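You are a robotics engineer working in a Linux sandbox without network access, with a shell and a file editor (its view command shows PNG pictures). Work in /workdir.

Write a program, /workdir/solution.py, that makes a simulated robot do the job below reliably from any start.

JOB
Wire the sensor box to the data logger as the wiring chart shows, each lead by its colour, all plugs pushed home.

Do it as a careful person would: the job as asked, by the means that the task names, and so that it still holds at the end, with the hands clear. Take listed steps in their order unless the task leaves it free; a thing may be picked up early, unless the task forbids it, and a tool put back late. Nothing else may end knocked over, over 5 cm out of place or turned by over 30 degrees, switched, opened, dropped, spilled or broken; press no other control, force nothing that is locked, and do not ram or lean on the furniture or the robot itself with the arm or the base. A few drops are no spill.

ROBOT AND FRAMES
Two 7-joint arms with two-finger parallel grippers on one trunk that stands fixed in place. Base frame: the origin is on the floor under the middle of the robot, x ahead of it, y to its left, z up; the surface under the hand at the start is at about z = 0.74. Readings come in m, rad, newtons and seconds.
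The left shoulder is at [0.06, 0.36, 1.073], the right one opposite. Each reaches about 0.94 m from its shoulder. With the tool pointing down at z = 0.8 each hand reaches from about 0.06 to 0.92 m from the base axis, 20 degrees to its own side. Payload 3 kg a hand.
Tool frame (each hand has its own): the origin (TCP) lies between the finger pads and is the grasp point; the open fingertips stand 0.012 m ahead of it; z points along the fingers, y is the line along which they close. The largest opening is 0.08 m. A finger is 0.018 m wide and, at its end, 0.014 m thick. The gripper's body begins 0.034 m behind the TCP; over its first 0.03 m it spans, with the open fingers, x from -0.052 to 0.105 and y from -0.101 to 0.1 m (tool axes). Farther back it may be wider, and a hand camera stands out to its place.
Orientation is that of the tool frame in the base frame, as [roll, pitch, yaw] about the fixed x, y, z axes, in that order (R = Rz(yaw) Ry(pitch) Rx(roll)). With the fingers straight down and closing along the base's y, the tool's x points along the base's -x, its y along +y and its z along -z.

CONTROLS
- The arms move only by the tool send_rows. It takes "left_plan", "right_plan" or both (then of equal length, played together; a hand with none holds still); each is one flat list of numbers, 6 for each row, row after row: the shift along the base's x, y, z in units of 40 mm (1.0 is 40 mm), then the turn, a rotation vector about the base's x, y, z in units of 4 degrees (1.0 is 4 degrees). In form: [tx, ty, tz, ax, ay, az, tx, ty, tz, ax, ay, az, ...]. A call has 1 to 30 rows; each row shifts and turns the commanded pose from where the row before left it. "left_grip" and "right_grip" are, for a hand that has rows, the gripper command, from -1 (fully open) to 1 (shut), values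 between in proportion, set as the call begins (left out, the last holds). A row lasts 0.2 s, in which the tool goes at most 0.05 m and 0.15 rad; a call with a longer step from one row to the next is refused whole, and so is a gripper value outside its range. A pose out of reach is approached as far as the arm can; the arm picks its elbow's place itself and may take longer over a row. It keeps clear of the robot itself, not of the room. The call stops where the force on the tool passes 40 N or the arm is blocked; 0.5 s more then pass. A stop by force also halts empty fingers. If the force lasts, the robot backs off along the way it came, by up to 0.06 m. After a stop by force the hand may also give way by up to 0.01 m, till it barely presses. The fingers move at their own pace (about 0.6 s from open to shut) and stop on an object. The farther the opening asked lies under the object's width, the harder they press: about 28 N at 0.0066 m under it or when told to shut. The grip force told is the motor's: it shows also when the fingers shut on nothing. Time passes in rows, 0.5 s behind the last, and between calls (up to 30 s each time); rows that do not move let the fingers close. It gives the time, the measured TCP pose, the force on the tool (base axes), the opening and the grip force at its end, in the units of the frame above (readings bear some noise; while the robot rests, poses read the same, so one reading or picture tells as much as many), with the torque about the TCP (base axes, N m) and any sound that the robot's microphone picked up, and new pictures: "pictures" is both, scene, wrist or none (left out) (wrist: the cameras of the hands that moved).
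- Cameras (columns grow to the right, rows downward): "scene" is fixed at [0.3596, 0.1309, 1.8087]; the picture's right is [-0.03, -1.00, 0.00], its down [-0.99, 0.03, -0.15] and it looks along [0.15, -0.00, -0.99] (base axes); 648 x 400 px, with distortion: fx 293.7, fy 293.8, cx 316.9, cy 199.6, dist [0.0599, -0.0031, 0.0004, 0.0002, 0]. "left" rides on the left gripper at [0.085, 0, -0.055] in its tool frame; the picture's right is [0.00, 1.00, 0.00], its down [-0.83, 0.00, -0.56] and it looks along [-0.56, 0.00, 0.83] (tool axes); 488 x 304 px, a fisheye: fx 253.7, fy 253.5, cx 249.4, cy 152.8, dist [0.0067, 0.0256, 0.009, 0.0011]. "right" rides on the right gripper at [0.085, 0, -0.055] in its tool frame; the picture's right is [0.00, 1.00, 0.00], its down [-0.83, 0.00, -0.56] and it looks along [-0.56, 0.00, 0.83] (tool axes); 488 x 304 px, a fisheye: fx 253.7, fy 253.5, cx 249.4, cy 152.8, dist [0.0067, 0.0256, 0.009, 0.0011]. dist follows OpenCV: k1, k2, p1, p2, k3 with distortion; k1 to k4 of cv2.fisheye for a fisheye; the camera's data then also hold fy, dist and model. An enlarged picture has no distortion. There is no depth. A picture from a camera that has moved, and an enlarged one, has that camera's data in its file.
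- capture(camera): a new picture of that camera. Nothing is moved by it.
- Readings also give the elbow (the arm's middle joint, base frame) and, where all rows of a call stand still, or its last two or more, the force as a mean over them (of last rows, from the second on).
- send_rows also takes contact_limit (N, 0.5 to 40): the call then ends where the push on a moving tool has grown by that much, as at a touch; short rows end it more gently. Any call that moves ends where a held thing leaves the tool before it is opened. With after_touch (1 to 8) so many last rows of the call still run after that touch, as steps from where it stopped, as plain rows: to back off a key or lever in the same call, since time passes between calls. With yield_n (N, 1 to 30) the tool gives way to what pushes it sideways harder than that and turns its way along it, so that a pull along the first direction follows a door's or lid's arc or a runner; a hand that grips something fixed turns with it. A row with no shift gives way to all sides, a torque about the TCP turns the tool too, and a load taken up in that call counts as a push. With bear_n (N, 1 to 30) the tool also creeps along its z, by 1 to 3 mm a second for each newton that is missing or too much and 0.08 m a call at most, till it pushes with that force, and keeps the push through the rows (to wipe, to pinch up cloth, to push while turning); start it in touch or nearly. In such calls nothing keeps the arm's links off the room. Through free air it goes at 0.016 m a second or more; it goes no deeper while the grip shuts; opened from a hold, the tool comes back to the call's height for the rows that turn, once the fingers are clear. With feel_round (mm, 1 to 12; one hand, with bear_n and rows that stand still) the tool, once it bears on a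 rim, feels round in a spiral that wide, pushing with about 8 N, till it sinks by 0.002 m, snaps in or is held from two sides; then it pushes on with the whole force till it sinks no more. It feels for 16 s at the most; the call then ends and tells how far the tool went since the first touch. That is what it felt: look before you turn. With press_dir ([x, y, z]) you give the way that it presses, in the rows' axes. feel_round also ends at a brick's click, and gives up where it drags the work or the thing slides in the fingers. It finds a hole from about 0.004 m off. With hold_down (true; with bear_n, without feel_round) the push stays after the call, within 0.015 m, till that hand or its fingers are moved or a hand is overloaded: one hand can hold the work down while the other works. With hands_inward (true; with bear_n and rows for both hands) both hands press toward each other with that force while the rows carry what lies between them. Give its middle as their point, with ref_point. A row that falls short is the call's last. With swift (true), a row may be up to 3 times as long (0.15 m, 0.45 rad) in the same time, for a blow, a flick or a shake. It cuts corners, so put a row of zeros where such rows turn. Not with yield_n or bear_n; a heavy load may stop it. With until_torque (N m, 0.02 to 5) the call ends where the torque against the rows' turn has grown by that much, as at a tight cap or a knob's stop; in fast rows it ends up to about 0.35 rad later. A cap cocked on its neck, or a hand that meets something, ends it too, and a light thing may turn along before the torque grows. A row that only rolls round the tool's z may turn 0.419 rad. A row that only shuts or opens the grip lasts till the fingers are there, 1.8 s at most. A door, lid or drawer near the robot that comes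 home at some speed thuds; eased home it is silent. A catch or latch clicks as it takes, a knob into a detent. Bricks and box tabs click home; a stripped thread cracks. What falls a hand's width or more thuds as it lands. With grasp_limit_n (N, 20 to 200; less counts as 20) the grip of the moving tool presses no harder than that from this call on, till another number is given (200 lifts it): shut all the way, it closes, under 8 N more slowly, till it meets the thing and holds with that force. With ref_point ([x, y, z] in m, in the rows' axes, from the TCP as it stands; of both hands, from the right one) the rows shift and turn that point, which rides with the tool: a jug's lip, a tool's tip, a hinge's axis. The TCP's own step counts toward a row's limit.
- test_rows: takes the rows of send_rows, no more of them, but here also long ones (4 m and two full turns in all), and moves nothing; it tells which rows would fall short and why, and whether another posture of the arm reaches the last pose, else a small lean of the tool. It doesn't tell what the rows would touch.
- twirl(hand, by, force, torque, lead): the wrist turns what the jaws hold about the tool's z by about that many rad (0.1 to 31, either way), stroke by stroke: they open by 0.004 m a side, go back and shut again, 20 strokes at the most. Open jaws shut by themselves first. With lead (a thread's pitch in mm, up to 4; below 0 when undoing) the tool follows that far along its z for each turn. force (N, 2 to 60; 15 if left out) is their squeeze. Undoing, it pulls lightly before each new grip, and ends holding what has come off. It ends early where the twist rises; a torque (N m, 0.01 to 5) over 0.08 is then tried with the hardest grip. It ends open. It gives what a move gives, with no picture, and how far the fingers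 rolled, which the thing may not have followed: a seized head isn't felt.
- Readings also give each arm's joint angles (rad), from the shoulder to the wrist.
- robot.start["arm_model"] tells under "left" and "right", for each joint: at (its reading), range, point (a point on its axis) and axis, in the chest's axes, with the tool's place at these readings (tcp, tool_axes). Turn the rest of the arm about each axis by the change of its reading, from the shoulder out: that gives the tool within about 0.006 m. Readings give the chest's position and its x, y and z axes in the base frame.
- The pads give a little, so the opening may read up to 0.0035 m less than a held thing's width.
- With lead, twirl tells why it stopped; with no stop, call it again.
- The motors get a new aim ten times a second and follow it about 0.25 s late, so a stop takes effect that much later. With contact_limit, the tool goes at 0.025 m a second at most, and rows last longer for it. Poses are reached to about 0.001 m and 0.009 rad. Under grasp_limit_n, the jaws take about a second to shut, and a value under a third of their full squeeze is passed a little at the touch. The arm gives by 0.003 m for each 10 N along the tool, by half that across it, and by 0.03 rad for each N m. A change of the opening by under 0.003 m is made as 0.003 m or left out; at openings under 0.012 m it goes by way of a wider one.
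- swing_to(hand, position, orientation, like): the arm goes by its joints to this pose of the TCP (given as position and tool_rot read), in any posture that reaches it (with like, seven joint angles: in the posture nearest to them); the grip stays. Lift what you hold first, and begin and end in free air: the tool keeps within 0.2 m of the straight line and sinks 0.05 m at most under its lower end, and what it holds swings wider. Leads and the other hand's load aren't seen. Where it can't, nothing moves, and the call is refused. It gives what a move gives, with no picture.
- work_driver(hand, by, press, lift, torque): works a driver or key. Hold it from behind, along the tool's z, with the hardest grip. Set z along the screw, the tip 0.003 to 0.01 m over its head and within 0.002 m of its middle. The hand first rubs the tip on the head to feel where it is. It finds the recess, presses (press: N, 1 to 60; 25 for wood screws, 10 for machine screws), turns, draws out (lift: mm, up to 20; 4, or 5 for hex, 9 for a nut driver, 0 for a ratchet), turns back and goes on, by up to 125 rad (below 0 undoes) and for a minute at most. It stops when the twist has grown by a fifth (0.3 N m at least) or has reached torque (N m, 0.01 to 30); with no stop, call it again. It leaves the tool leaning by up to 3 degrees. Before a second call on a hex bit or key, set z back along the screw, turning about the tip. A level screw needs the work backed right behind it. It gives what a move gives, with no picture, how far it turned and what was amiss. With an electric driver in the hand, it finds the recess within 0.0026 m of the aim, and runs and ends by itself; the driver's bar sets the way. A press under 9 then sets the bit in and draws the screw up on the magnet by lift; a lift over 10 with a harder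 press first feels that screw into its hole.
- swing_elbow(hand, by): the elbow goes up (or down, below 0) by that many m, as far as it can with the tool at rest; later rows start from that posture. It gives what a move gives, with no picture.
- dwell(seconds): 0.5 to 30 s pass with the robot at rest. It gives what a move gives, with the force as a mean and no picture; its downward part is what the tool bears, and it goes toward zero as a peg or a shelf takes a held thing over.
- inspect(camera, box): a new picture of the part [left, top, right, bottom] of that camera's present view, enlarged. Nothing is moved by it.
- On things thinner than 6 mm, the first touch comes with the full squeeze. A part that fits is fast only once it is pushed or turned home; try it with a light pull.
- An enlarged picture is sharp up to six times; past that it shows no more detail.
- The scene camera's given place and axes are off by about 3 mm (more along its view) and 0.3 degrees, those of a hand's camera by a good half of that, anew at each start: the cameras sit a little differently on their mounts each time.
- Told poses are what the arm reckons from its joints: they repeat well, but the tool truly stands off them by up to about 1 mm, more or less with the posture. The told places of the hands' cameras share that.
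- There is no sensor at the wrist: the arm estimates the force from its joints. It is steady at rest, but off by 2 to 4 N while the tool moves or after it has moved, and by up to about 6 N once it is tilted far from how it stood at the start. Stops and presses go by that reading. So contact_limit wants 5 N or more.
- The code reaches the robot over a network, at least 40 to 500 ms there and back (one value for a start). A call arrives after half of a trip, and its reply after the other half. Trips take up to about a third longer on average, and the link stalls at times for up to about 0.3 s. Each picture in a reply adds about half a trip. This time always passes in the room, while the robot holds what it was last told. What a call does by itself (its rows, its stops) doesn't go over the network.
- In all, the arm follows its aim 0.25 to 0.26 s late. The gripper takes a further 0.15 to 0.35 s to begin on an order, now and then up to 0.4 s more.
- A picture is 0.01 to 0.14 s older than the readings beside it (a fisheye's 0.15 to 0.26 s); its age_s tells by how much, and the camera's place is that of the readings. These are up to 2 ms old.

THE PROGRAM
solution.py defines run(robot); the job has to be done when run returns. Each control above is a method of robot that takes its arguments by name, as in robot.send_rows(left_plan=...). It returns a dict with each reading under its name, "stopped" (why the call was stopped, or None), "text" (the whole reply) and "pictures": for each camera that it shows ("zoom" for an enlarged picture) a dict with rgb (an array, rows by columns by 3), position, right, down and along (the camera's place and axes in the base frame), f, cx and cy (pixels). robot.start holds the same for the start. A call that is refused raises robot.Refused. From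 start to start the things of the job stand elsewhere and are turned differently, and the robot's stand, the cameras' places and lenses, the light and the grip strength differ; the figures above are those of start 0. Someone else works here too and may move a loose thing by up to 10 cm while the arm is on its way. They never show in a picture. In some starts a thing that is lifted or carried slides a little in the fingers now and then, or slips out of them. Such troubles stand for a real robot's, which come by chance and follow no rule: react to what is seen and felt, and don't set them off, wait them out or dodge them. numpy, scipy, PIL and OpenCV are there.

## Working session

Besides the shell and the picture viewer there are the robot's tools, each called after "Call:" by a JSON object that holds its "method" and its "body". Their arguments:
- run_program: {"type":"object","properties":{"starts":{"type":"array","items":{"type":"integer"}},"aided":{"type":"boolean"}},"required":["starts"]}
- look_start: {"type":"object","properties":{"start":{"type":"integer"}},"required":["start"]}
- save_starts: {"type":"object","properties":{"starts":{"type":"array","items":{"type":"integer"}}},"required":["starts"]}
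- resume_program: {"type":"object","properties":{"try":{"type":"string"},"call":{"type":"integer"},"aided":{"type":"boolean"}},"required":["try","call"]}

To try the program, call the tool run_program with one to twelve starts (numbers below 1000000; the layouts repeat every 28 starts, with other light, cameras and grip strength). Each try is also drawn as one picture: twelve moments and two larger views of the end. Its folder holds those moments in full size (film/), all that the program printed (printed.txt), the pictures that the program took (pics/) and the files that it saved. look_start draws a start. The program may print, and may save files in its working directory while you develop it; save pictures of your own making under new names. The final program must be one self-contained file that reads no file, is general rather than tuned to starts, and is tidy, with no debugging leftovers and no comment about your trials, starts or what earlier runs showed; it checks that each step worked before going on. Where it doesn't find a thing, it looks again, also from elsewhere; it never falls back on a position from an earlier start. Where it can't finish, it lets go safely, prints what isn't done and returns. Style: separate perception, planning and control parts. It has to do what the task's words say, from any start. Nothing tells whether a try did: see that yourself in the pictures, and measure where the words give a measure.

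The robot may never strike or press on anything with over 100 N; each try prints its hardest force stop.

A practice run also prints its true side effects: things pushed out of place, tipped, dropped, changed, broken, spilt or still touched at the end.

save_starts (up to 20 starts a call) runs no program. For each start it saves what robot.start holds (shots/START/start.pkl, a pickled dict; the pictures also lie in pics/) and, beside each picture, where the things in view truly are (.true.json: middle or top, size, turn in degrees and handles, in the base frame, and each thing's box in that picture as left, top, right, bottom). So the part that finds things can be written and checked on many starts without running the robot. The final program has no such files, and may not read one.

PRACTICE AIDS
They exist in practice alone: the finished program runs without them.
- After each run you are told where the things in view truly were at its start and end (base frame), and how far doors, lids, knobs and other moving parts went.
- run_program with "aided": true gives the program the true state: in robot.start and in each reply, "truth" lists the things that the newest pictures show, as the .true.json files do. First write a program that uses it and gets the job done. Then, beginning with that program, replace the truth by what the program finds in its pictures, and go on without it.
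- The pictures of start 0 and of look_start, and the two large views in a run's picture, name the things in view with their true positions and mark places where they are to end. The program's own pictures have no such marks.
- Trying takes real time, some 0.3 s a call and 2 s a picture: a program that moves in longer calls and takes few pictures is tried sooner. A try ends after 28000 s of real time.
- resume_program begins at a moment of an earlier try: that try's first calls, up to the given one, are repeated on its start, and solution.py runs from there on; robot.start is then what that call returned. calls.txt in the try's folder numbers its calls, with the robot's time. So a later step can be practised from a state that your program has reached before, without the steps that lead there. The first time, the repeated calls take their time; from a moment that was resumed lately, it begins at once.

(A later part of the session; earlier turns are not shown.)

```bash
cd /workdir && cat src/c_plan.py && cat src/e_job.py && cat src/z_dbg.py && cat dev/build.sh dev/lg.sh
```

```text
# ---------------------------------------------------------------- planning

@dataclass(frozen=True)
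class Grip:
    """A way to take a plug: the hand's turn from the plug's heading, its tilt, and what goes with these."""
    turn: float
    tilt: float
    opening: float
    width: float
    gap: float
    cost: float
    behind: float = 0.0005

    def pose(self, plug):
        tilt = np.radians(self.tilt)
        height = self.gap - BODY_SIDE + 0.012 * np.cos(tilt) + 0.009 * abs(np.sin(tilt))
        heading = wrapped(plug.heading + self.turn)
        return Pose(plug.place - (self.behind + 0.012 * np.sin(tilt)) * along(heading) + height * UP, heading, self.tilt)


# Only the square grip can push a plug home. The others, by its sides, corners or ends, only shift it.
SQUARE = Grip(0, 12, 0.021, 0.0135, 0.004, 0.0, 0.002)
GRIPS = [*(Grip(turn, tilt, 0.021, 0.0135, 0.004, abs(tilt) / 150) for turn in (0, 180) for tilt in (12, 0, -12, -26)),
         *(Grip(side * turn, tilt, 0.046, 0.0295, 0.004, 0.2 + abs(tilt) / 150)
           for side in (1, -1) for turn in (45, 55, 125, 135) for tilt in (12, 0, 24, -12, -26)),
         *(Grip(side * 90, tilt, 0.037, 0.027, 0.009, 0.5 + abs(tilt) / 150)
           for side in (1, -1) for tilt in (12, 20, 28, -26, -38))]
# A move that costs more than this is made only when there is no other.
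AWKWARD = 3.0


@dataclass
class Move:
    """Take a plug and carry it along a path: to a socket if there is one, else to a better place."""
    hand: str
    plug: Plug
    grip: Grip
    path: list
    socket: Socket = None
    cost: float = 0.0

    @property
    def kind(self):
        return self.plug.colour, self.hand, self.grip


def cheapest_of(moves):
    return min(filter(None, moves), key=lambda move: move.cost, default=None)


def hand_shape(opening):
    """Points on the underside of a hand, in its tool frame: fingers, palm, camera, casing and wrist."""
    fingers = [(x, side * (opening / 2 + share * thickness), z) for side in (1, -1) for share in (0, 0.5, 1)
               for x in (-0.009, 0, 0.009) for z, thickness in ((0.012, 0.0145), (-0.003, 0.0145), (-0.02, 0.027))]
    palm = [(x, y, z) for y in np.linspace(-0.101, 0.101, 17)
            for x, z in ((-0.03, -0.046), (-0.013, -0.035), (0, -0.035), (0.013, -0.035), (0.03, -0.046))]
    camera = itertools.product(np.linspace(0.074, 0.112, 4), np.linspace(-0.02, 0.02, 4), [-0.048])
    casing = itertools.product((-0.052, -0.04), (-0.016, 0, 0.016), (-0.043, -0.06, -0.082))
    wrist = [radius * along(angle) + depth * UP for angle in range(0, 360, 15)
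             for radius, depth in ((0.05, -0.09), (0.1, -0.155), (0.14, -0.2))]
    return np.array([*fingers, *palm, *camera, *casing, *wrist])


def strain(shoulder, pose):
    """How near the arm at a shoulder comes to its limits at a pose; from about 1 on it may not get there."""
    wrist = pose.place - 0.207 * np.sin(np.radians(pose.tilt)) * along(pose.heading)
    x, y, _ = (wrist - shoulder).T
    reach, apart = np.hypot(x, y), np.hypot(x, y + 2 * shoulder[1])
    roll = wrapped(np.sign(shoulder[1]) * (pose.heading - np.degrees(np.arctan2(y, x))) + 45) - 45
    excess = ((0.38 - reach) / 0.12, (reach - 0.68) / 0.11, (0.3 - apart) / 0.1, (roll - 70) / 42, (-roll - 150) / 50)
    return np.square(np.maximum(excess, 0)).sum(axis=0)


def between(poses, count=6):
    return [start.toward(end, share) for start, end in zip(poses, poses[1:]) for share in np.linspace(0, 1, count)]


def carried(plug, old, new):
    """A plug that a hand holds at the old pose, as it stands at the new one."""
    turn = new.turn * old.turn.inv()
    x, y, z = turn.apply(plug.point(1.0) - plug.place)
    return replace(plug, place=new.place + turn.apply(plug.place - old.place),
                   heading=np.degrees(np.arctan2(y, x)), pitch=np.degrees(np.arcsin(z)))


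def dragged(plug, point):
    """Where a loose plug ends when the far end of its cable is taken to a point."""
    tail = plug.point(-SLEEVE_END)
    pull = (point - tail) * [1, 1, 0]
    excess = np.linalg.norm(pull) - CABLE_LENGTH
    if excess <= 0:
        return plug
    away = np.degrees(np.arctan2(-pull[1], -pull[0]))
    heading = plug.heading + min(excess / 0.06, 1) * wrapped(away - plug.heading)
    return replace(plug, place=tail - excess * along(away) + SLEEVE_END * along(heading), heading=heading)


def resting_heading(chords, spans, length):
    """The heading that a plug takes when its springy cable bows away from the boxes over a chord."""
    return chords - np.sign(chords) * 115 * np.sqrt(np.maximum(1 - spans / length, 0))


def facing(foot):
    """From here the hand's camera sees the front of the box whose lower front edge has its middle at foot."""
    return Pose(foot + [-0.07, 0, 0.17], 0, 12)


def inspection_pose(socket):
    """From here the hand's camera sees the held pin against the mat."""
    return Pose(socket.place - 0.16 * along(socket.heading) + 0.03 * UP, socket.heading, 0.0)


def flush_pose(now, held, socket):
    """The pose at which a plug held at the pose now is home, or None if the hand would meet the box first."""
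    flush = Pose(now.place, now.heading + socket.heading - held.heading, now.tilt - held.pitch)
    flush = flush.shifted(socket.place - carried(held, now, flush).point(BODY_HALF))
    hand = flush.points(hand_shape(SQUARE.opening))
    inside = ((hand - socket.place) @ along(socket.heading) > -0.002) & (hand[:, 2] < TABLE + BOX_HEIGHT + 0.001)
    return None if inside.any() else flush


class Planner:
    """Chooses the next move for a scene."""

    def __init__(self, bench, scene, shoulders, failures):
        self.bench, self.scene, self.shoulders, self.failures = bench, scene, shoulders, failures
        self.shapes = {opening: hand_shape(opening) for opening in {grip.opening for grip in GRIPS}}
        fixed = np.zeros_like(scene.clutter)
        for corners in bench.boxes:
            self.raise_block(fixed, corners)
        self.standing = np.maximum(self.widened(fixed, 0.004), self.widened(scene.clutter, 0.008))
        self.reliefs = {plug: self.relief_without(plug) for plug in scene.plugs}

    @staticmethod
    def widened(heights, margin):
        size = 2 * round(margin / CELL) + 1
        return cv2.dilate(heights, cv2.getStructuringElement(cv2.MORPH_ELLIPSE, (size, size)))

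    def raise_block(self, heights, corners):
        hull = cv2.convexHull(np.array(self.bench.cells(corners)[::-1], np.int32).T)
        cv2.fillConvexPoly(heights, hull, float(corners[:, 2].max() - TABLE))

    def relief_without(self, plug):
        """The height over the table of everything but this plug."""
        heights = np.zeros_like(self.standing)
        for other in self.scene.plugs + self.bench.seated:
            for corners in other.blocks if other is not plug else ():
                self.raise_block(heights, corners)
        return np.maximum(self.standing, heights)

    def above(self, plug, points):
        """Whether points keep clear of everything but this plug."""
        return (points[..., 2] > TABLE + 0.001 + self.reliefs[plug][self.bench.cells(points)]).all(axis=-1)

    def fits(self, plug, grip, place):
        """Whether the open hand has room for a grip on a plug when that lies as place does."""
        return self.above(plug, grip.pose(place).points(self.shapes[grip.opening]))

    def effort(self, plug, hand, grip, poses):
        """The cost of taking a plug with this hand and grip and of going through the poses."""
        shoulder = self.shoulders[hand]
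        crossing = max(0.0, -np.sign(shoulder[1]) * plug.place[1])
        return (max(strain(shoulder, pose) for pose in poses) + 0.3 * crossing + grip.cost
                + self.failures[plug.colour, hand, grip])

    def picks(self, plug, place=None):
        """The ways to pick up a plug, where it is or at another place, as cost, hand and grip, best first."""
        place = place or plug
        picks = [(self.effort(plug, hand, grip, [grip.pose(place)]), hand, grip)
                 for grip in GRIPS if self.fits(plug, grip, place) for hand in self.shoulders]
        return sorted((pick for pick in picks if pick[0] < 2.0), key=lambda pick: pick[0])

    def route(self, plug, grip, stations, lowest):
        """The lowest clear path that lifts a plug and takes it over the stations, or None."""
        start = grip.pose(plug)
        held = start.turn.inv().apply([plug.point(x) - BODY_SIDE * UP - start.place for x in (-0.02, 0, 0.02, 0.044)])
        shape = np.vstack([self.shapes[grip.opening], held])
        step = stations[0].place - start.place
        for height in (lowest, lowest + 0.03, 0.88, 0.92):
            for corner in ([], [start.shifted(step * [1, 0, 0])], [start.shifted(step)]):
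                path = [pose.at_height(height) for pose in (start, *corner, *stations)]
                if all(self.above(plug, pose.points(shape)) for pose in between(path, 12)):
                    return path + [stations[-1]]
        return None

    def insertion(self, plug, socket):
        """The move that takes a plug straight to its socket, or None."""
        path = self.fits(plug, SQUARE, plug) and self.route(plug, SQUARE, [inspection_pose(socket)], 0.81)
        if not path:
            return None
        poses = between([SQUARE.pose(plug), *path]) + [SQUARE.pose(socket.plug)]
        return cheapest_of(Move(hand, plug, SQUARE, path, socket, self.effort(plug, hand, SQUARE, poses))
                           for hand in self.shoulders)

    def places(self, plug, socket, partner):
        """The places where a plug would stay put and the square grip has room, and their costs."""
        depths, lefts, headings = np.mgrid[0.07:0.26:0.01, -0.3:0.301:0.01, -110:111:10].reshape(3, -1)
        places = Plug(plug.colour, self.bench.front + np.c_[-depths, lefts, np.full(len(lefts), BODY_SIDE)], headings)

        def footprint(xs, ys):
            return np.stack([places.point(x) + y * along(places.heading + 90) for x in xs for y in ys], axis=1)

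        body = footprint(np.arange(-0.018, PIN_TIP, 0.006), (-0.006, 0, 0.006))
        fingers = footprint((-0.012, -0.004, 0.004), (-0.022, -0.017, -0.012, 0.012, 0.017, 0.022))
        cable = places.point(-SLEEVE_END) - partner.point(-SLEEVE_END)
        spans, chords = np.hypot(cable[:, 0], cable[:, 1]), np.degrees(np.arctan2(cable[:, 1], cable[:, 0]))
        loose = partner.place[2] < TABLE + 2 * BODY_SIDE
        length = CABLE_AT_REST if loose else CABLE_AT_REST - 0.03
        span = np.linalg.norm(plug.point(-SLEEVE_END) - partner.point(-SLEEVE_END))
        distances, turns = np.linalg.norm(places.place - plug.place, axis=1), np.abs(wrapped(headings - plug.heading))
        costs = (2 * distances + turns / 400 + np.any([other.overhangs(places) for other in self.bench.sockets], axis=0)
                 + sum(weight * (1 - self.scene.bare[self.bench.cells(points)]).mean(axis=1)
                       for weight, points in ((2, body), (1, fingers)))
                 + np.abs(wrapped(headings - resting_heading(chords, spans, length))) / 80
                 + 6 * np.maximum(min(span, length) - spans, 0) + 6 * np.maximum(spans - CABLE_LENGTH, 0))
        for turn in (-15, 15):
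            poses = SQUARE.pose(replace(places, heading=headings + turn)), SQUARE.pose(socket.plug)
            costs += np.min([np.maximum(*(strain(shoulder, pose) for pose in poses))
                             for shoulder in self.shoulders.values()], axis=0) / 2
        usable = ((distances > 0.02) | (turns > 30)) & (loose | (spans < length)) & self.above(plug, body)
        best = np.flatnonzero(usable)[np.argsort(costs[usable])][:4000]
        for turn in (0, -20, 20):
            rough = places[best]
            best = best[self.fits(plug, SQUARE, replace(rough, place=rough.place + [0.004, 0, 0], heading=rough.heading + turn))]
        return places[best], costs[best]

    def shift(self, plug, socket, partner, detours=((),)):
        """The move that lays a plug where the square grip has room, by way of one of the detours, or None."""
        picks, moves = self.picks(plug)[:8], []
        places, costs = self.places(plug, socket, partner) if picks else (None, None)
        for _, hand, grip in picks:
            totals = np.where(self.fits(plug, grip, places), costs + strain(self.shoulders[hand], grip.pose(places)), np.inf)
            for index, (rank, detour) in itertools.product(np.argsort(totals)[:2], enumerate(detours)):
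                stations = [replace(plug, place=point + SLEEVE_END * along(plug.heading)) for point in detour]
                path = totals[index] < np.inf and self.route(plug, grip, list(map(grip.pose, [*stations, places[index]])), 0.79)
                if path:
                    effort = self.effort(plug, hand, grip, between([grip.pose(plug), *path]))
                    moves.append(Move(hand, plug, grip, path, None, effort + costs[index] + 0.1 * rank))
        return cheapest_of(moves)

    def tug(self, plug, socket, stuck):
        """The move that draws a stuck plug into the open by the plug at its cable's other end, or None."""
        tail = stuck.point(-SLEEVE_END)
        side = np.sign(plug.place[1] - stuck.place[1])
        points = [tail + (CABLE_LENGTH + pull) * along(side * angle)
                  for pull in (0.03, 0.06, 0.09) for angle in (115, 105, 125, 95, 135)]
        useful = (point for point in points if point[0] > 0.27 and self.picks(stuck, dragged(stuck, point)))
        detours = [[point] for point in itertools.islice(useful, 4)] or [[points[-5]]]
        return self.shift(plug, socket, dragged(stuck, detours[0][0]), detours)

    def ends(self, colour):
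        """For each loose plug of a lead: the plug, its socket and the plug at the cable's other end."""
        plugs = sorted((plug for plug in self.scene.plugs if plug.colour == colour), key=lambda plug: -plug.place[1])
        sockets = [socket for socket in self.bench.sockets if socket.colour == colour]
        if len(plugs) == 1:
            own, other = sorted(sockets, key=lambda socket: (socket.filled, abs(socket.place[1] - plugs[0].place[1])))
            return [(plugs[0], own, other.plug)]
        return list(zip(plugs, sockets, plugs[::-1]))

    def clear(self, plug):
        """The move that gets a plug into the open, by itself or by its cable's other end, or None."""
        ends = sorted(self.ends(plug.colour), key=lambda end: end[0] is not plug)
        move = self.shift(*ends[0])
        if (move is None or move.cost > AWKWARD) and len(ends) == 2:
            return cheapest_of([move, self.tug(*ends[1][:2], plug)])
        return move

    def seat(self, plug, socket):
        """The move that seats a plug, or one that has to come before; None if there is neither."""
        direct = self.insertion(plug, socket)
        if direct is None or direct.cost > 1.1:
            move = cheapest_of([direct and replace(direct, cost=direct.cost + 0.5), self.clear(plug)])
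            if move is None or move.socket is None:
                return move
        under = [other for other in self.scene.plugs if other is not plug and socket.overhangs(other)]
        if under:
            return cheapest_of([*map(self.clear, under), replace(direct, cost=direct.cost + 2 * AWKWARD)])
        return direct

    def move_for(self, colour):
        """The next move for one lead, or None. Ends that are stuck or close to the boxes are cleared first."""
        ends = self.ends(colour)
        stuck = [plug for plug, _, _ in ends if not self.picks(plug)]
        cramped = [plug for plug, socket, _ in ends if plug not in stuck
                   and self.bench.front[0] - plug.place[0] < 0.12 and not self.insertion(plug, socket)]
        for plugs in (stuck, cramped):
            move = cheapest_of(map(self.clear, plugs))
            if move and move.cost < AWKWARD:
                return move
        moves = [self.seat(plug, socket) for plug, socket, _ in ends if plug not in stuck]
        move = cheapest_of(move for move in moves if move and move.socket and move.cost < 1.1) or cheapest_of(moves)
        return replace(move, cost=move.cost + AWKWARD) if move and stuck + cramped else move

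    def next_move(self, current):
        """The current lead comes first, then a begun one, then the one nearest to the boxes."""
        def rank(colour):
            begun = any(socket.filled and socket.colour == colour for socket in self.bench.sockets)
            nearest = max((plug.place[0] for plug in self.scene.plugs if plug.colour == colour), default=0)
            return colour != current, not begun, -nearest

        moves = []
        for move in filter(None, map(self.move_for, sorted(COLOURS, key=rank))):
            if move.cost < AWKWARD:
                return move
            moves.append(move)
        return cheapest_of(moves)


class Job:
    """The whole task, step by step."""

    def __init__(self, robot):
        self.hands = {name: Hand(robot, name) for name in ("left", "right")}
        self.active = None
        self.bench = None
        self.failures = Counter()
        self.current = None
        self.moves_left = 60

    def bring(self, name, pose):
        """Takes one hand to a pose over the work, after the other has made room."""
        for hand in self.hands.values():
            if hand.name != name and self.active in (None, hand.name):
                hand.park()
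        self.active = name
        hand = self.hands[name]
        hand.rise()
        hand.swing(pose.at_height(max(pose.place[2], SAFE_HEIGHT)))
        if pose.place[2] < SAFE_HEIGHT:
            hand.go(pose)
        return hand

    def locate_boxes(self):
        for name, x, y in (("left", 0.42, 0.04), ("right", 0.52, -0.15), ("left", 0.52, 0.25), ("right", 0.35, 0.0)):
            feet = find_boxes(self.bring(name, Pose(np.array([x, y, 1.1]), 0, 12)).look())
            if feet:
                return feet
        raise Trouble("the boxes were not found")

    def study_box(self, name, foot):
        """The sockets of the box near foot and the shapes of their labels."""
        for shift in ([0, 0, 0], [0.03, 0.01, 0], [-0.04, -0.01, 0]):
            hand = self.bring(name, facing(foot + shift))
            view = hand.look([foot + shift + [0, y, z] for y in (-0.135, 0.135) for z in (0.02, 0.095)])
            sockets = find_sockets(view, foot + shift)
            if sockets:
                return sockets, read_labels(view, sockets)
        raise Trouble("the sockets were not found")

    def survey(self):
        """Finds the sockets and learns from the chart which lead belongs in each."""
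        feet = self.locate_boxes()
        (sensor, names), (logger, numbers) = (self.study_box(name, foot) for name, foot in zip(self.hands, feet))
        self.bench = Bench([sensor, logger])
        front = self.bench.front
        for name, shift, tilt in (("right", 0.0, 38), ("left", 0.1, 42), ("right", -0.1, 42)):
            hand = self.bring(name, Pose(front + [-0.1, shift, 0.38], 0, tilt))
            view = hand.look([front + [x, y, z] for x, z in ((0.22, 0.09), (0.33, 0.39)) for y in (-0.32, 0.32)])
            wiring = read_chart(view, front, names, numbers)
            if wiring:
                for colour, (channel, number) in wiring.items():
                    sensor[channel].colour = logger[number].colour = colour
                return
        raise Trouble("the chart could not be read")

    def look_from(self, shift):
        """The scene on the table, seen from over its middle or from that far to the left."""
        front = self.bench.front
        name = self.active if shift == 0 else "left" if shift > 0 else "right"
        hand = self.bring(name, Pose(front + [-0.13, shift, 0.367], 0, -13))
        views = [hand.look([front + [x, side * y, 0] for x in (-0.33, 0.06) for y in (-0.03, 0.48)]) for side in (1, -1)]
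        scene = read_scene(views, self.bench)
        note_scene(self, views, scene)  #DBG
        wanted = Counter(socket.colour for socket in self.bench.empty)
        scene.plugs = [plug for colour in COLOURS
                       for plug in [plug for plug in scene.plugs if plug.colour == colour][:wanted[colour]]]
        return scene

    def choose_move(self):
        """The next move; looks from other places too when the first picture shows none."""
        shoulders = {name: hand.shoulder for name, hand in self.hands.items()}
        for shift in (0.0, 0.16, -0.16):
            move = Planner(self.bench, self.look_from(shift), shoulders, self.failures).next_move(self.current)
            note_move(self, move)  #DBG
            if move:
                return move
        raise Trouble("no loose plug was found within reach")

    def make(self, move):
        """Carries out one move; a plug that cannot be seated goes back to where it lay."""
        grip, plug = move.grip, move.plug
        start = grip.pose(plug)
        hand = self.bring(move.hand, start.at_height(SAFE_HEIGHT))
        if not hand.reaches([start, *move.path] + ([SQUARE.pose(move.socket.plug)] if move.socket else [])):
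            raise Trouble("the arm cannot follow the path", 2.0)
        hand.go(start.shifted(0.065 * UP), opening=grip.opening)
        plug = find_again(hand.look([plug.point(-0.03), plug.point(0.05)], 35), plug)
        if plug is None:
            raise Trouble("the plug is no longer there")
        take(hand, plug, grip)
        taken = hand.pose
        try:
            hand.go(*move.path[:-1], step=0.025)
            if move.socket is None:
                lay_down(hand, move.path[-1].at_height(taken.place[2]), grip.opening)
            else:
                hand.go(move.path[-1], step=0.025)
                insert(hand, measure_held(hand, carried(plug, taken, hand.pose)), move.socket)
                move.socket.filled = True
        finally:
            if hand.holds:
                height = max(move.path[0].place[2], 0.88)
                hand.follow(hand.pose.at_height(height), taken.at_height(height), taken.shifted(0.05 * UP), step=0.025)
                lay_down(hand, taken, grip.opening)

    def wire(self):
        """Takes every loose plug to its socket."""
        while self.bench.empty:
            if self.moves_left == 0:
                raise Trouble("the plugs would not go in")
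            self.moves_left -= 1
            move = self.choose_move()
            self.current = move.plug.colour
            try:
                self.make(move)
                self.failures = Counter({kind: cost for kind, cost in self.failures.items() if kind[0] != self.current})
            except Trouble as trouble:
                note_trouble(move, trouble)  #DBG
                self.failures[move.kind] += trouble.penalty

    def check(self):
        """Looks at every plug from close by and pushes those that stand out; returns the sockets that were amiss."""
        amiss = []
        for name, row in zip(self.hands, self.bench.rows):
            foot = row[2].place - SOCKET_HEIGHT * UP
            view = self.bring(name, facing(foot)).look([foot + [x, y, SOCKET_HEIGHT] for x in (-0.05, 0.01)
                                                        for y in (-0.11, 0.11)])
            note_pickle('check', (view.__dict__, [s.__dict__ for s in row]))  #DBG
            for socket, gap in zip(row, find_gaps(view, row)):
                socket.filled = gap is not None
                if gap is None or gap > 0.0018:
                    amiss.append(socket)
                    if socket.filled:
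                        self.reseat(name, socket)
        return amiss

    def reseat(self, name, socket):
        """Pushes home a plug that stands out of its socket."""
        note_step('reseat')  #DBG
        pose = SQUARE.pose(socket.plug).shifted(-0.025 * along(socket.heading))
        hand = self.bring(name, pose.at_height(SAFE_HEIGHT))
        hand.go(pose.shifted(0.04 * UP), opening=SQUARE.opening)
        hand.go(pose, step=0.005, contact_limit=10)
        push_from_behind(hand, socket)

    def do(self):
        self.survey()
        for _ in range(4):
            self.wire()
            amiss = self.check()
            if not amiss:
                return
        raise Trouble("not home: " + ", ".join(f"a {socket.colour} plug" for socket in amiss))

    def withdraw(self):
        """Takes the working hand away from the work."""
        if self.active:
            self.hands[self.active].park()


def run(robot):
    job = Job(robot)
    for step in (job.do, job.withdraw):
        try:
            step()
        except Trouble as trouble:
            print("Not done:", trouble)
    if job.bench and job.bench.empty:
        print("Not plugged in:", ", ".join(socket.colour or "unknown" for socket in job.bench.empty))
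    note_end(job)  #DBG
LOG = open('log.txt', 'w')  #DBG
np.set_printoptions(suppress=True, linewidth=250, legacy='1.25')  #DBG
def log(*a): print(*a, file=LOG, flush=True)  #DBG
def note(h, *a):  #DBG
    r = h.reading; p = h.pose  #DBG
    extra = [l[:140] for l in r['text'].split('\n') if l and not l.startswith(('left', 'right', 'chest', 'clock', 'stops so far'))]  #DBG
    log('   ', r.get('clock'), h.name[0], *a, '->', np.round(p.place, 4), round(p.heading, 1), round(p.tilt, 1), 'F', h.read('ft_force'), 'w', h.read('gripper_width'), 'q', np.round(h.read('joint angles'), 2), r['stopped'] or '', extra or '')  #DBG
def note_value(*a): log('  ', *a)  #DBG
def note_image(name, im, n=[0]): n[0] += 1; cv2.imwrite(f'dbg_{n[0]:03d}_{name}.png', im[:, :, ::-1] if im.ndim == 3 else im)  #DBG
STEPS = []  #DBG
def note_outline(v, p):  #DBG
    ax = Rotation.from_euler("ZY", [p.heading, -p.pitch], degrees=True); im = v.rgb.copy()  #DBG
    for u in v.project(p.place + ax.apply(outline(ax.inv().apply(v.eye - p.place))[0])): cv2.circle(im, tuple(int(x) for x in np.rint(u)), 2, (255, 0, 255), -1)  #DBG
    return im  #DBG
def note_scene(job, views, scene, n=[0]):  #DBG
    import pickle  #DBG
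    n[0] += 1  #DBG
    pickle.dump(dict(rows=[[(s.place, s.heading, s.colour, s.filled) for s in r] for r in job.bench.rows], views=[v.__dict__ for v in views]), open(f'scene{n[0]:02d}.pkl', 'wb'))  #DBG
    f = job.bench.front  #DBG
    log('SCENE', n[0], ' '.join(f"{p.colour[0]}({(f[0]-p.place[0])*1e3:.0f},{(p.place[1]-f[1])*1e3:.0f},{p.heading:.0f}){p.score:.2f}" for p in sorted(scene.plugs, key=lambda p: p.colour)))  #DBG
def note_move(job, m):  #DBG
    if m is None: log('MOVE none'); STEPS.append('none'); return  #DBG
    f = job.bench.front; p = m.plug; e = m.path[-1]  #DBG
    s = f"{p.colour[0]}({(f[0]-p.place[0])*1e3:.0f},{(p.place[1]-f[1])*1e3:.0f},{p.heading:.0f}){m.hand[0].upper()}"  #DBG
    log('MOVE', s, 'insert' if m.socket else f"g{m.grip.turn}/{m.grip.tilt}", [(round((f[0]-q.place[0])*1e3), round((q.place[1]-f[1])*1e3), round(q.place[2]*1e3), round(wrapped(q.heading-m.grip.turn))) for q in m.path], f'cost {m.cost:.1f}')  #DBG
    STEPS.append(p.colour[0].upper() if m.socket else f'{p.colour[0]}{abs(m.grip.turn)}')  #DBG
def note_trouble(m, t): log('TROUBLE', t); STEPS[-1] += f'!({str(t)[-28:]})'  #DBG
def note_end(job): print(' '.join(STEPS))  #DBG
def note_step(s): log('STEP', s); STEPS.append(s)  #DBG
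def note_pickle(name, d, n=[0]):  #DBG
    import pickle  #DBG
    n[0] += 1; pickle.dump(d, open(f'{name}{n[0]:02d}.pkl', 'wb'))  #DBG
#!/bin/bash
cd /workdir
if [ "$1" = final ]; then cat src/a_head.py src/b_see.py src/b_see2.py src/b_see3.py src/c_plan.py src/d_act.py src/e_job.py | grep -v '#DBG' > solution.py
else cat src/a_head.py src/z_dbg.py src/b_see.py src/b_see2.py src/b_see3.py src/c_plan.py src/d_act.py src/e_job.py $1 > solution.py; fi
python3 -m py_compile solution.py && wc -l solution.py
#!/bin/bash
grep -v ' rows \| swing \|   test \|   mount\|   boxes\|   sockets\|   chart' runs/$1/log.txt | cut -c1-${2:-200}
```

```bash
cd /workdir && ls runs | tail -12 && grep -n -B14 -A6 'force' runs/018_start22/log.txt | grep -v '^--' | cut -c1-330 | head -70; cat runs/018_start22/printed.txt
```

```text
015_start10
015_start22
015_start3
016_start0
017_start10
017_start22
017_start3
017_start5
018_start10
018_start21
018_start22
018_start3
102-    186.9 l swing -> [0.3796 0.5207 1.1205] 19.9 -15.0 F [1.4, -2.5, 0.2] w 0.0465 q [-0.55 -0.45  0.09  2.36  0.01  1.49 -0.13]  
103-    189.9 r swing -> [ 0.62   -0.1714  0.9699] -50.2 11.9 F [1.4, -1.8, 2.2] w 0.021 q [ 0.52  0.22 -0.16  2.08 -0.23  0.79  1.4 ]  
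104-   test every row is in reach
105-    191.4 r rows 4 {'right_grip': 0.475} -> [ 0.6205 -0.1718  0.8228] -50.2 11.9 F [0.2, 0.1, 2.3] w 0.021 q [ 0.51  0.51 -0.17  2.1  -0.25  0.48  1.47]  
106-   again [ 0.0018 -0.0001  0.    ] -0.2 0.87
107-    193.5 r rows 1  -> [ 0.6216 -0.1726  0.8228] -50.8 11.9 F [1.3, -0.7, 1.5] w 0.021 q [ 0.51  0.51 -0.17  2.1  -0.25  0.49  1.47]  
108-    196.3 r rows 10 {'contact_limit': 10} -> [ 0.6219 -0.172   0.7761] -50.7 11.9 F [1.1, -1.2, 2.4] w 0.021 q [ 0.52  0.62 -0.17  2.07 -0.25  0.41  1.49]  
109-    198.9 r rows 10 {'contact_limit': 5} -> [ 0.6221 -0.1722  0.758 ] -50.7 11.9 F [0.6, -0.7, 2.6] w 0.021 q [ 0.52  0.66 -0.18  2.05 -0.25  0.38  1.5 ]  
110-    200.2 r rows 1 {'right_grip': 1.0} -> [ 0.6221 -0.1722  0.758 ] -50.7 11.9 F [0.8, -0.7, 2.7] w 0.013 q [ 0.52  0.66 -0.18  2.05 -0.25  0.38  1.5 ]  
111-    202.8 r rows 10  -> [ 0.5734 -0.1041  0.8103] -0.2 0.1 F [1.0, -1.2, 1.1] w 0.013 q [ 0.25  0.51  0.2   2.12 -0.2   0.52  0.6 ]  
112-    203.6 r rows 1  -> [ 0.5731 -0.1037  0.8103] -0.3 0.1 F [0.9, -0.6, 1.5] w 0.013 q [ 0.25  0.51  0.2   2.12 -0.2   0.52  0.6 ]  
113-   held tip [1.9 0.2 0.5] head -0.3 pitch 3.2 0.74
114-    207.8 r rows 8  -> [ 0.6768 -0.1038  0.7937] 0.1 8.7 F [-0.1, -0.9, 1.8] w 0.013 q [ 0.28  0.72  0.11  1.83 -0.28  0.47  0.6 ]  
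115-    210.2 r rows 9 {'contact_limit': 9} -> [ 0.6981 -0.1034  0.7926] 0.3 8.4 F [-5.8, 0.8, 1.8] w 0.013 q [ 0.27  0.77  0.12  1.74 -0.26  0.52  0.57]  
116:    212.7 r rows 22 {'contact_limit': 12} -> [ 0.7056 -0.1032  0.792 ] 0.1 8.5 F [0.7, 0.7, 1.6] w 0.013 q [ 0.27  0.78  0.12  1.7  -0.26  0.53  0.56] stopped in row 9 (right hand): the force on the tool changed by as much as was asked; the commanded pose now lies on the row's line, as far along as the tool got ["stopped in 
117-   home False [-8.5  0.2 -0.9] 42.4
118-    214.2 r rows 1 {'right_grip': 0.475} -> [ 0.7052 -0.1043  0.7934] 0.1 8.5 F [0.9, -0.2, 2.7] w 0.021 q [ 0.27  0.78  0.12  1.71 -0.26  0.53  0.56]  
119-STEP behind
120-    215.4 r rows 3  -> [ 0.675  -0.1045  0.7921] 0.2 12.1 F [3.3, -0.6, 2.7] w 0.021 q [ 0.33  0.7   0.06  1.87 -0.31  0.38  0.65]  
121-    216.4 r rows 1 {'right_grip': 0.775} -> [ 0.675  -0.104   0.7926] 0.2 12.1 F [3.2, -0.5, 3.1] w 0.0099 q [ 0.33  0.7   0.06  1.87 -0.31  0.39  0.65]  
122:    222.1 r rows 25 {'contact_limit': 32} -> [ 0.6957 -0.1028  0.7891] 0.4 10.8 F [-3.8, -1.7, 2.4] w 0.01 q [ 0.31  0.76  0.08  1.77 -0.29  0.46  0.61] stopped in row 25 (right hand): the force on the tool changed by as much as was asked; the commanded pose now lies on the row's line, as far along as the tool got ['heard: s
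123-   home True [ 2.   0.2 -1.5] 0.3
124-    223.7 r rows 1 {'right_grip': 0.475} -> [ 0.6956 -0.1029  0.789 ] 0.4 10.9 F [0.4, -1.3, 1.4] w 0.0209 q [ 0.31  0.76  0.08  1.77 -0.29  0.45  0.61]  
125-    225.3 r rows 5  -> [ 0.6962 -0.1024  0.9696] 0.4 11.0 F [1.3, -0.2, 1.0] w 0.0209 q [ 0.26  0.44  0.15  1.78 -0.2   0.75  0.52]  
126-    227.1 r swing -> [ 0.6033 -0.0095  1.1072] -0.3 -12.8 F [1.6, 0.2, 0.9] w 0.0209 q [0.34 0.44 0.26 1.36 0.01 1.55 0.59]  
127-SCENE 7 b(193,-276,-88)0.95 b(189,221,85)0.91 g(108,177,6)0.89 r(167,-198,-39)0.91 r(48,37,-6)0.90 w(127,-249,-87)0.94 w(133,250,83)0.85 y(253,-220,-91)0.96 y(239,274,83)0.94
128-MOVE r(48,37,-6)L g0/12 [(51, 37, 880, -6), (113, 99, 880, 10), (113, 99, 758, 10)] cost 0.3
145-MOVE r(111,102,8)L insert [(115, 101, 810, 8), (160, 222, 810, 0), (160, 222, 810, 0)] cost 0.0
146-    264.5 l swing -> [0.6183 0.0916 0.9702] 8.2 12.1 F [0.8, -2.2, -0.9] w 0.021 q [ 0.56  0.26 -0.1   2.06 -0.15  0.66  0.72]  
147-   test every row is in reach
148-    266.0 l rows 4 {'left_grip': 0.475} -> [0.6187 0.0913 0.8225] 8.1 12.1 F [0.6, -3.3, 0.2] w 0.021 q [ 0.56  0.55 -0.11  2.07 -0.18  0.36  0.78]  
149-   again [ 0.0011 -0.0013  0.    ] -2.2 0.84
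150-    268.1 l rows 1  -> [0.6197 0.0905 0.8226] 6.1 12.1 F [0.3, -3.1, -1.1] w 0.021 q [ 0.55  0.55 -0.1   2.07 -0.18  0.36  0.74]  
151-    270.7 l rows 10 {'contact_limit': 10} -> [0.6202 0.0906 0.7759] 6.2 12.1 F [0.9, -2.4, 0.5] w 0.021 q [ 0.55  0.66 -0.1   2.04 -0.18  0.28  0.76]  
152-    273.3 l rows 10 {'contact_limit': 5} -> [0.62   0.0906 0.758 ] 6.2 12.1 F [2.0, -1.6, 0.3] w 0.021 q [ 0.56  0.7  -0.11  2.02 -0.18  0.25  0.76]  
153-    274.5 l rows 1 {'left_grip': 1.0} -> [0.6199 0.0907 0.7581] 6.2 12.1 F [2.1, -1.6, 0.4] w 0.013 q [ 0.56  0.7  -0.11  2.02 -0.18  0.25  0.76]  
154-    277.0 l rows 9  -> [0.5739 0.2131 0.8101] -0.3 -0.0 F [0.4, -3.3, -0.9] w 0.013 q [ 0.22  0.42  0.05  2.27 -0.05  0.45  0.31]  
155-    277.8 l rows 1  -> [0.5739 0.2128 0.8101] -0.3 0.1 F [0.4, -3.3, -0.9] w 0.013 q [ 0.22  0.42  0.05  2.27 -0.05  0.45  0.31]  
156-   held tip [0.7 0.5 0.6] head 0.2 pitch 0.5 0.74
157-    282.1 l rows 8  -> [0.6772 0.213  0.7912] -0.2 11.3 F [-0.9, -2.0, -1.1] w 0.013 q [ 0.25  0.64 -0.02  2.01 -0.12  0.3   0.34]  
158-    284.5 l rows 9 {'contact_limit': 9} -> [0.7003 0.212  0.7916] -0.3 11.3 F [-4.8, -3.9, -0.5] w 0.013 q [ 0.23  0.69 -0.01  1.92 -0.11  0.35  0.32]  
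159:    288.3 l rows 22 {'contact_limit': 12} -> [0.716  0.2118 0.7915] -0.2 11.4 F [-0.1, -2.5, -2.4] w 0.013 q [ 0.23  0.72 -0.01  1.85 -0.1   0.38  0.31] stopped in row 16 (left hand): the force on the tool changed by as much as was asked; the commanded pose now lies on the row's line, as far along as the tool got ['heard: sn
160-   home True [ 0.7 -0.4  0.5] 42.2
161-    289.8 l rows 1 {'left_grip': 0.475} -> [0.7158 0.2128 0.7915] -0.2 11.4 F [-0.3, -2.7, -1.5] w 0.021 q [ 0.23  0.72 -0.    1.86 -0.1   0.38  0.31]  
162-    291.9 l rows 4  -> [0.7159 0.2129 0.9693] -0.2 11.4 F [0.1, -2.2, -0.3] w 0.021 q [ 0.21  0.39  0.02  1.86 -0.08  0.7   0.28]  
163-    294.7 l swing -> [ 0.6043 -0.0091  1.1065] 0.0 -13.0 F [-0.2, -4.0, -0.9] w 0.021 q [0.44 0.48 0.17 1.29 0.05 1.57 0.59]  
164-SCENE 9 b(194,-276,-88)0.95 b(190,221,85)0.92 g(109,177,8)0.78 r(174,-173,-80)0.95 w(128,-249,-88)0.96 w(133,251,83)0.86 y(254,-221,-92)0.96 y(240,275,83)0.93
165-MOVE r(174,-173,-80)R insert [(175, -169, 810, -80), (160, -136, 810, 0), (160, -136, 810, 0)] cost 0.7
166-    299.5 l swing -> [0.3797 0.5211 1.12  ] 19.9 -14.8 F [0.7, -3.3, -1.6] w 0.021 q [-0.55 -0.45  0.08  2.37  0.01  1.49 -0.13]  
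167-    303.1 r swing -> [ 0.5586 -0.1784  0.9695] -80.3 12.0 F [1.3, -1.5, 2.2] w 0.0209 q [ 0.62  0.11 -0.22  2.21 -0.24  0.88  1.96]  
168-   test every row is in reach
169-    304.6 r rows 4 {'right_grip': 0.475} -> [ 0.5584 -0.1786  0.8226] -80.2 12.1 F [0.5, -0.6, 1.8] w 0.0209 q [ 0.6   0.41 -0.21  2.25 -0.23  0.55  2.  ]  
170-   again [ 0.0027 -0.0011  0.    ] 0.4 0.97
171-    306.6 r rows 1  -> [ 0.5615 -0.1795  0.8229] -79.7 12.0 F [-0.4, 0.5, 1.5] w 0.0209 q [ 0.59  0.41 -0.21  2.24 -0.23  0.55  1.99]  
172-    309.2 r rows 10 {'contact_limit': 10} -> [ 0.5614 -0.1798  0.7761] -79.7 12.0 F [1.0, 0.5, 3.6] w 0.0209 q [ 0.78  0.56 -0.38  2.22 -0.01  0.45  1.85]  
173-    311.8 r rows 10 {'contact_limit': 5} -> [ 0.5617 -0.1797  0.7589] -79.7 12.0 F [1.1, 0.1, 0.6] w 0.0209 q [ 0.8   0.61 -0.39  2.21  0.05  0.42  1.82]  
174-    313.0 r rows 1 {'right_grip': 1.0} -> [ 0.5616 -0.1799  0.7577] -79.7 12.0 F [0.1, 0.7, 0.8] w 0.013 q [ 0.8   0.61 -0.39  2.21  0.05  0.42  1.82]  
175-    316.4 r rows 14  -> [ 0.5732 -0.1456  0.8104] -0.2 -0.2 F [0.4, -1.4, 3.0] w 0.013 q [ 0.35  0.47  0.04  2.19 -0.03  0.49  0.42]  
176-    317.2 r rows 1  -> [ 0.5734 -0.1456  0.8106] -0.3 -0.1 F [0.4, -1.4, 2.9] w 0.013 q [ 0.35  0.47  0.04  2.19 -0.03  0.49  0.42]  
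177-   held tip [-0.4  0.1  0.1] head -0.1 pitch 0.5 0.77
178-    321.5 r rows 8  -> [ 0.6768 -0.1455  0.7918] 0.0 11.5 F [0.3, -1.3, 2.4] w 0.013 q [ 0.38  0.68 -0.04  1.93 -0.11  0.34  0.44]  
179:    324.2 r rows 9 {'contact_limit': 9} -> [ 0.6981 -0.1456  0.7897] -0.0 10.8 F [-0.5, -1.7, 1.2] w 0.013 q [ 0.35  0.73 -0.03  1.84 -0.1   0.4   0.42] stopped in row 9 (right hand): the force on the tool changed by as much as was asked; the commanded pose now lies on the row's line, as far along as the tool got ["stopped i
180:    326.4 r rows 25 {'contact_limit': 12} -> [ 0.7038 -0.1456  0.7901] 0.0 10.8 F [4.1, -1.0, -2.1] w 0.013 q [ 0.36  0.74 -0.04  1.82 -0.1   0.41  0.42] stopped in row 8 (right hand): the force on the tool changed by as much as was asked; the commanded pose now lies on the row's line, as far along as the tool got ["stopped 
181-   home False [-11.6  -0.1   0.4] 42.5
182-    328.0 r rows 1 {'right_grip': 0.475} -> [ 0.7039 -0.1455  0.7903] -0.0 10.7 F [0.1, -2.0, 2.9] w 0.021 q [ 0.36  0.74 -0.03  1.81 -0.1   0.42  0.42]  
183-STEP behind
184-    329.2 r rows 3  -> [ 0.6748 -0.1465  0.7925] 0.3 12.6 F [0.2, -1.8, 2.2] w 0.021 q [ 0.39  0.67 -0.06  1.96 -0.12  0.31  0.45]  
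185-    330.4 r rows 1 {'right_grip': 0.775} -> [ 0.6752 -0.1458  0.7919] 0.3 12.6 F [-0.2, -2.0, 2.6] w 0.0099 q [ 0.39  0.67 -0.06  1.95 -0.12  0.31  0.45]  
186:    336.2 r rows 25 {'contact_limit': 32} -> [ 0.6957 -0.1447  0.7889] 0.5 11.5 F [-4.0, -2.2, 1.6] w 0.01 q [ 0.38  0.72 -0.05  1.85 -0.11  0.38  0.44] stopped in row 25 (right hand): the force on the tool changed by as much as was asked; the commanded pose now lies on the row's line, as far along as the tool got ['heard: s
187-   home True [ 1.9  1.1 -1.7] 0.0
r180 r0 g90 g180 g45 G behind r0 R R behind G!(pose is now the measured one) G!(the plug is no longer there) G behind W behind W behind B behind B Y behind Y behind reseat reseat reseat reseat
```

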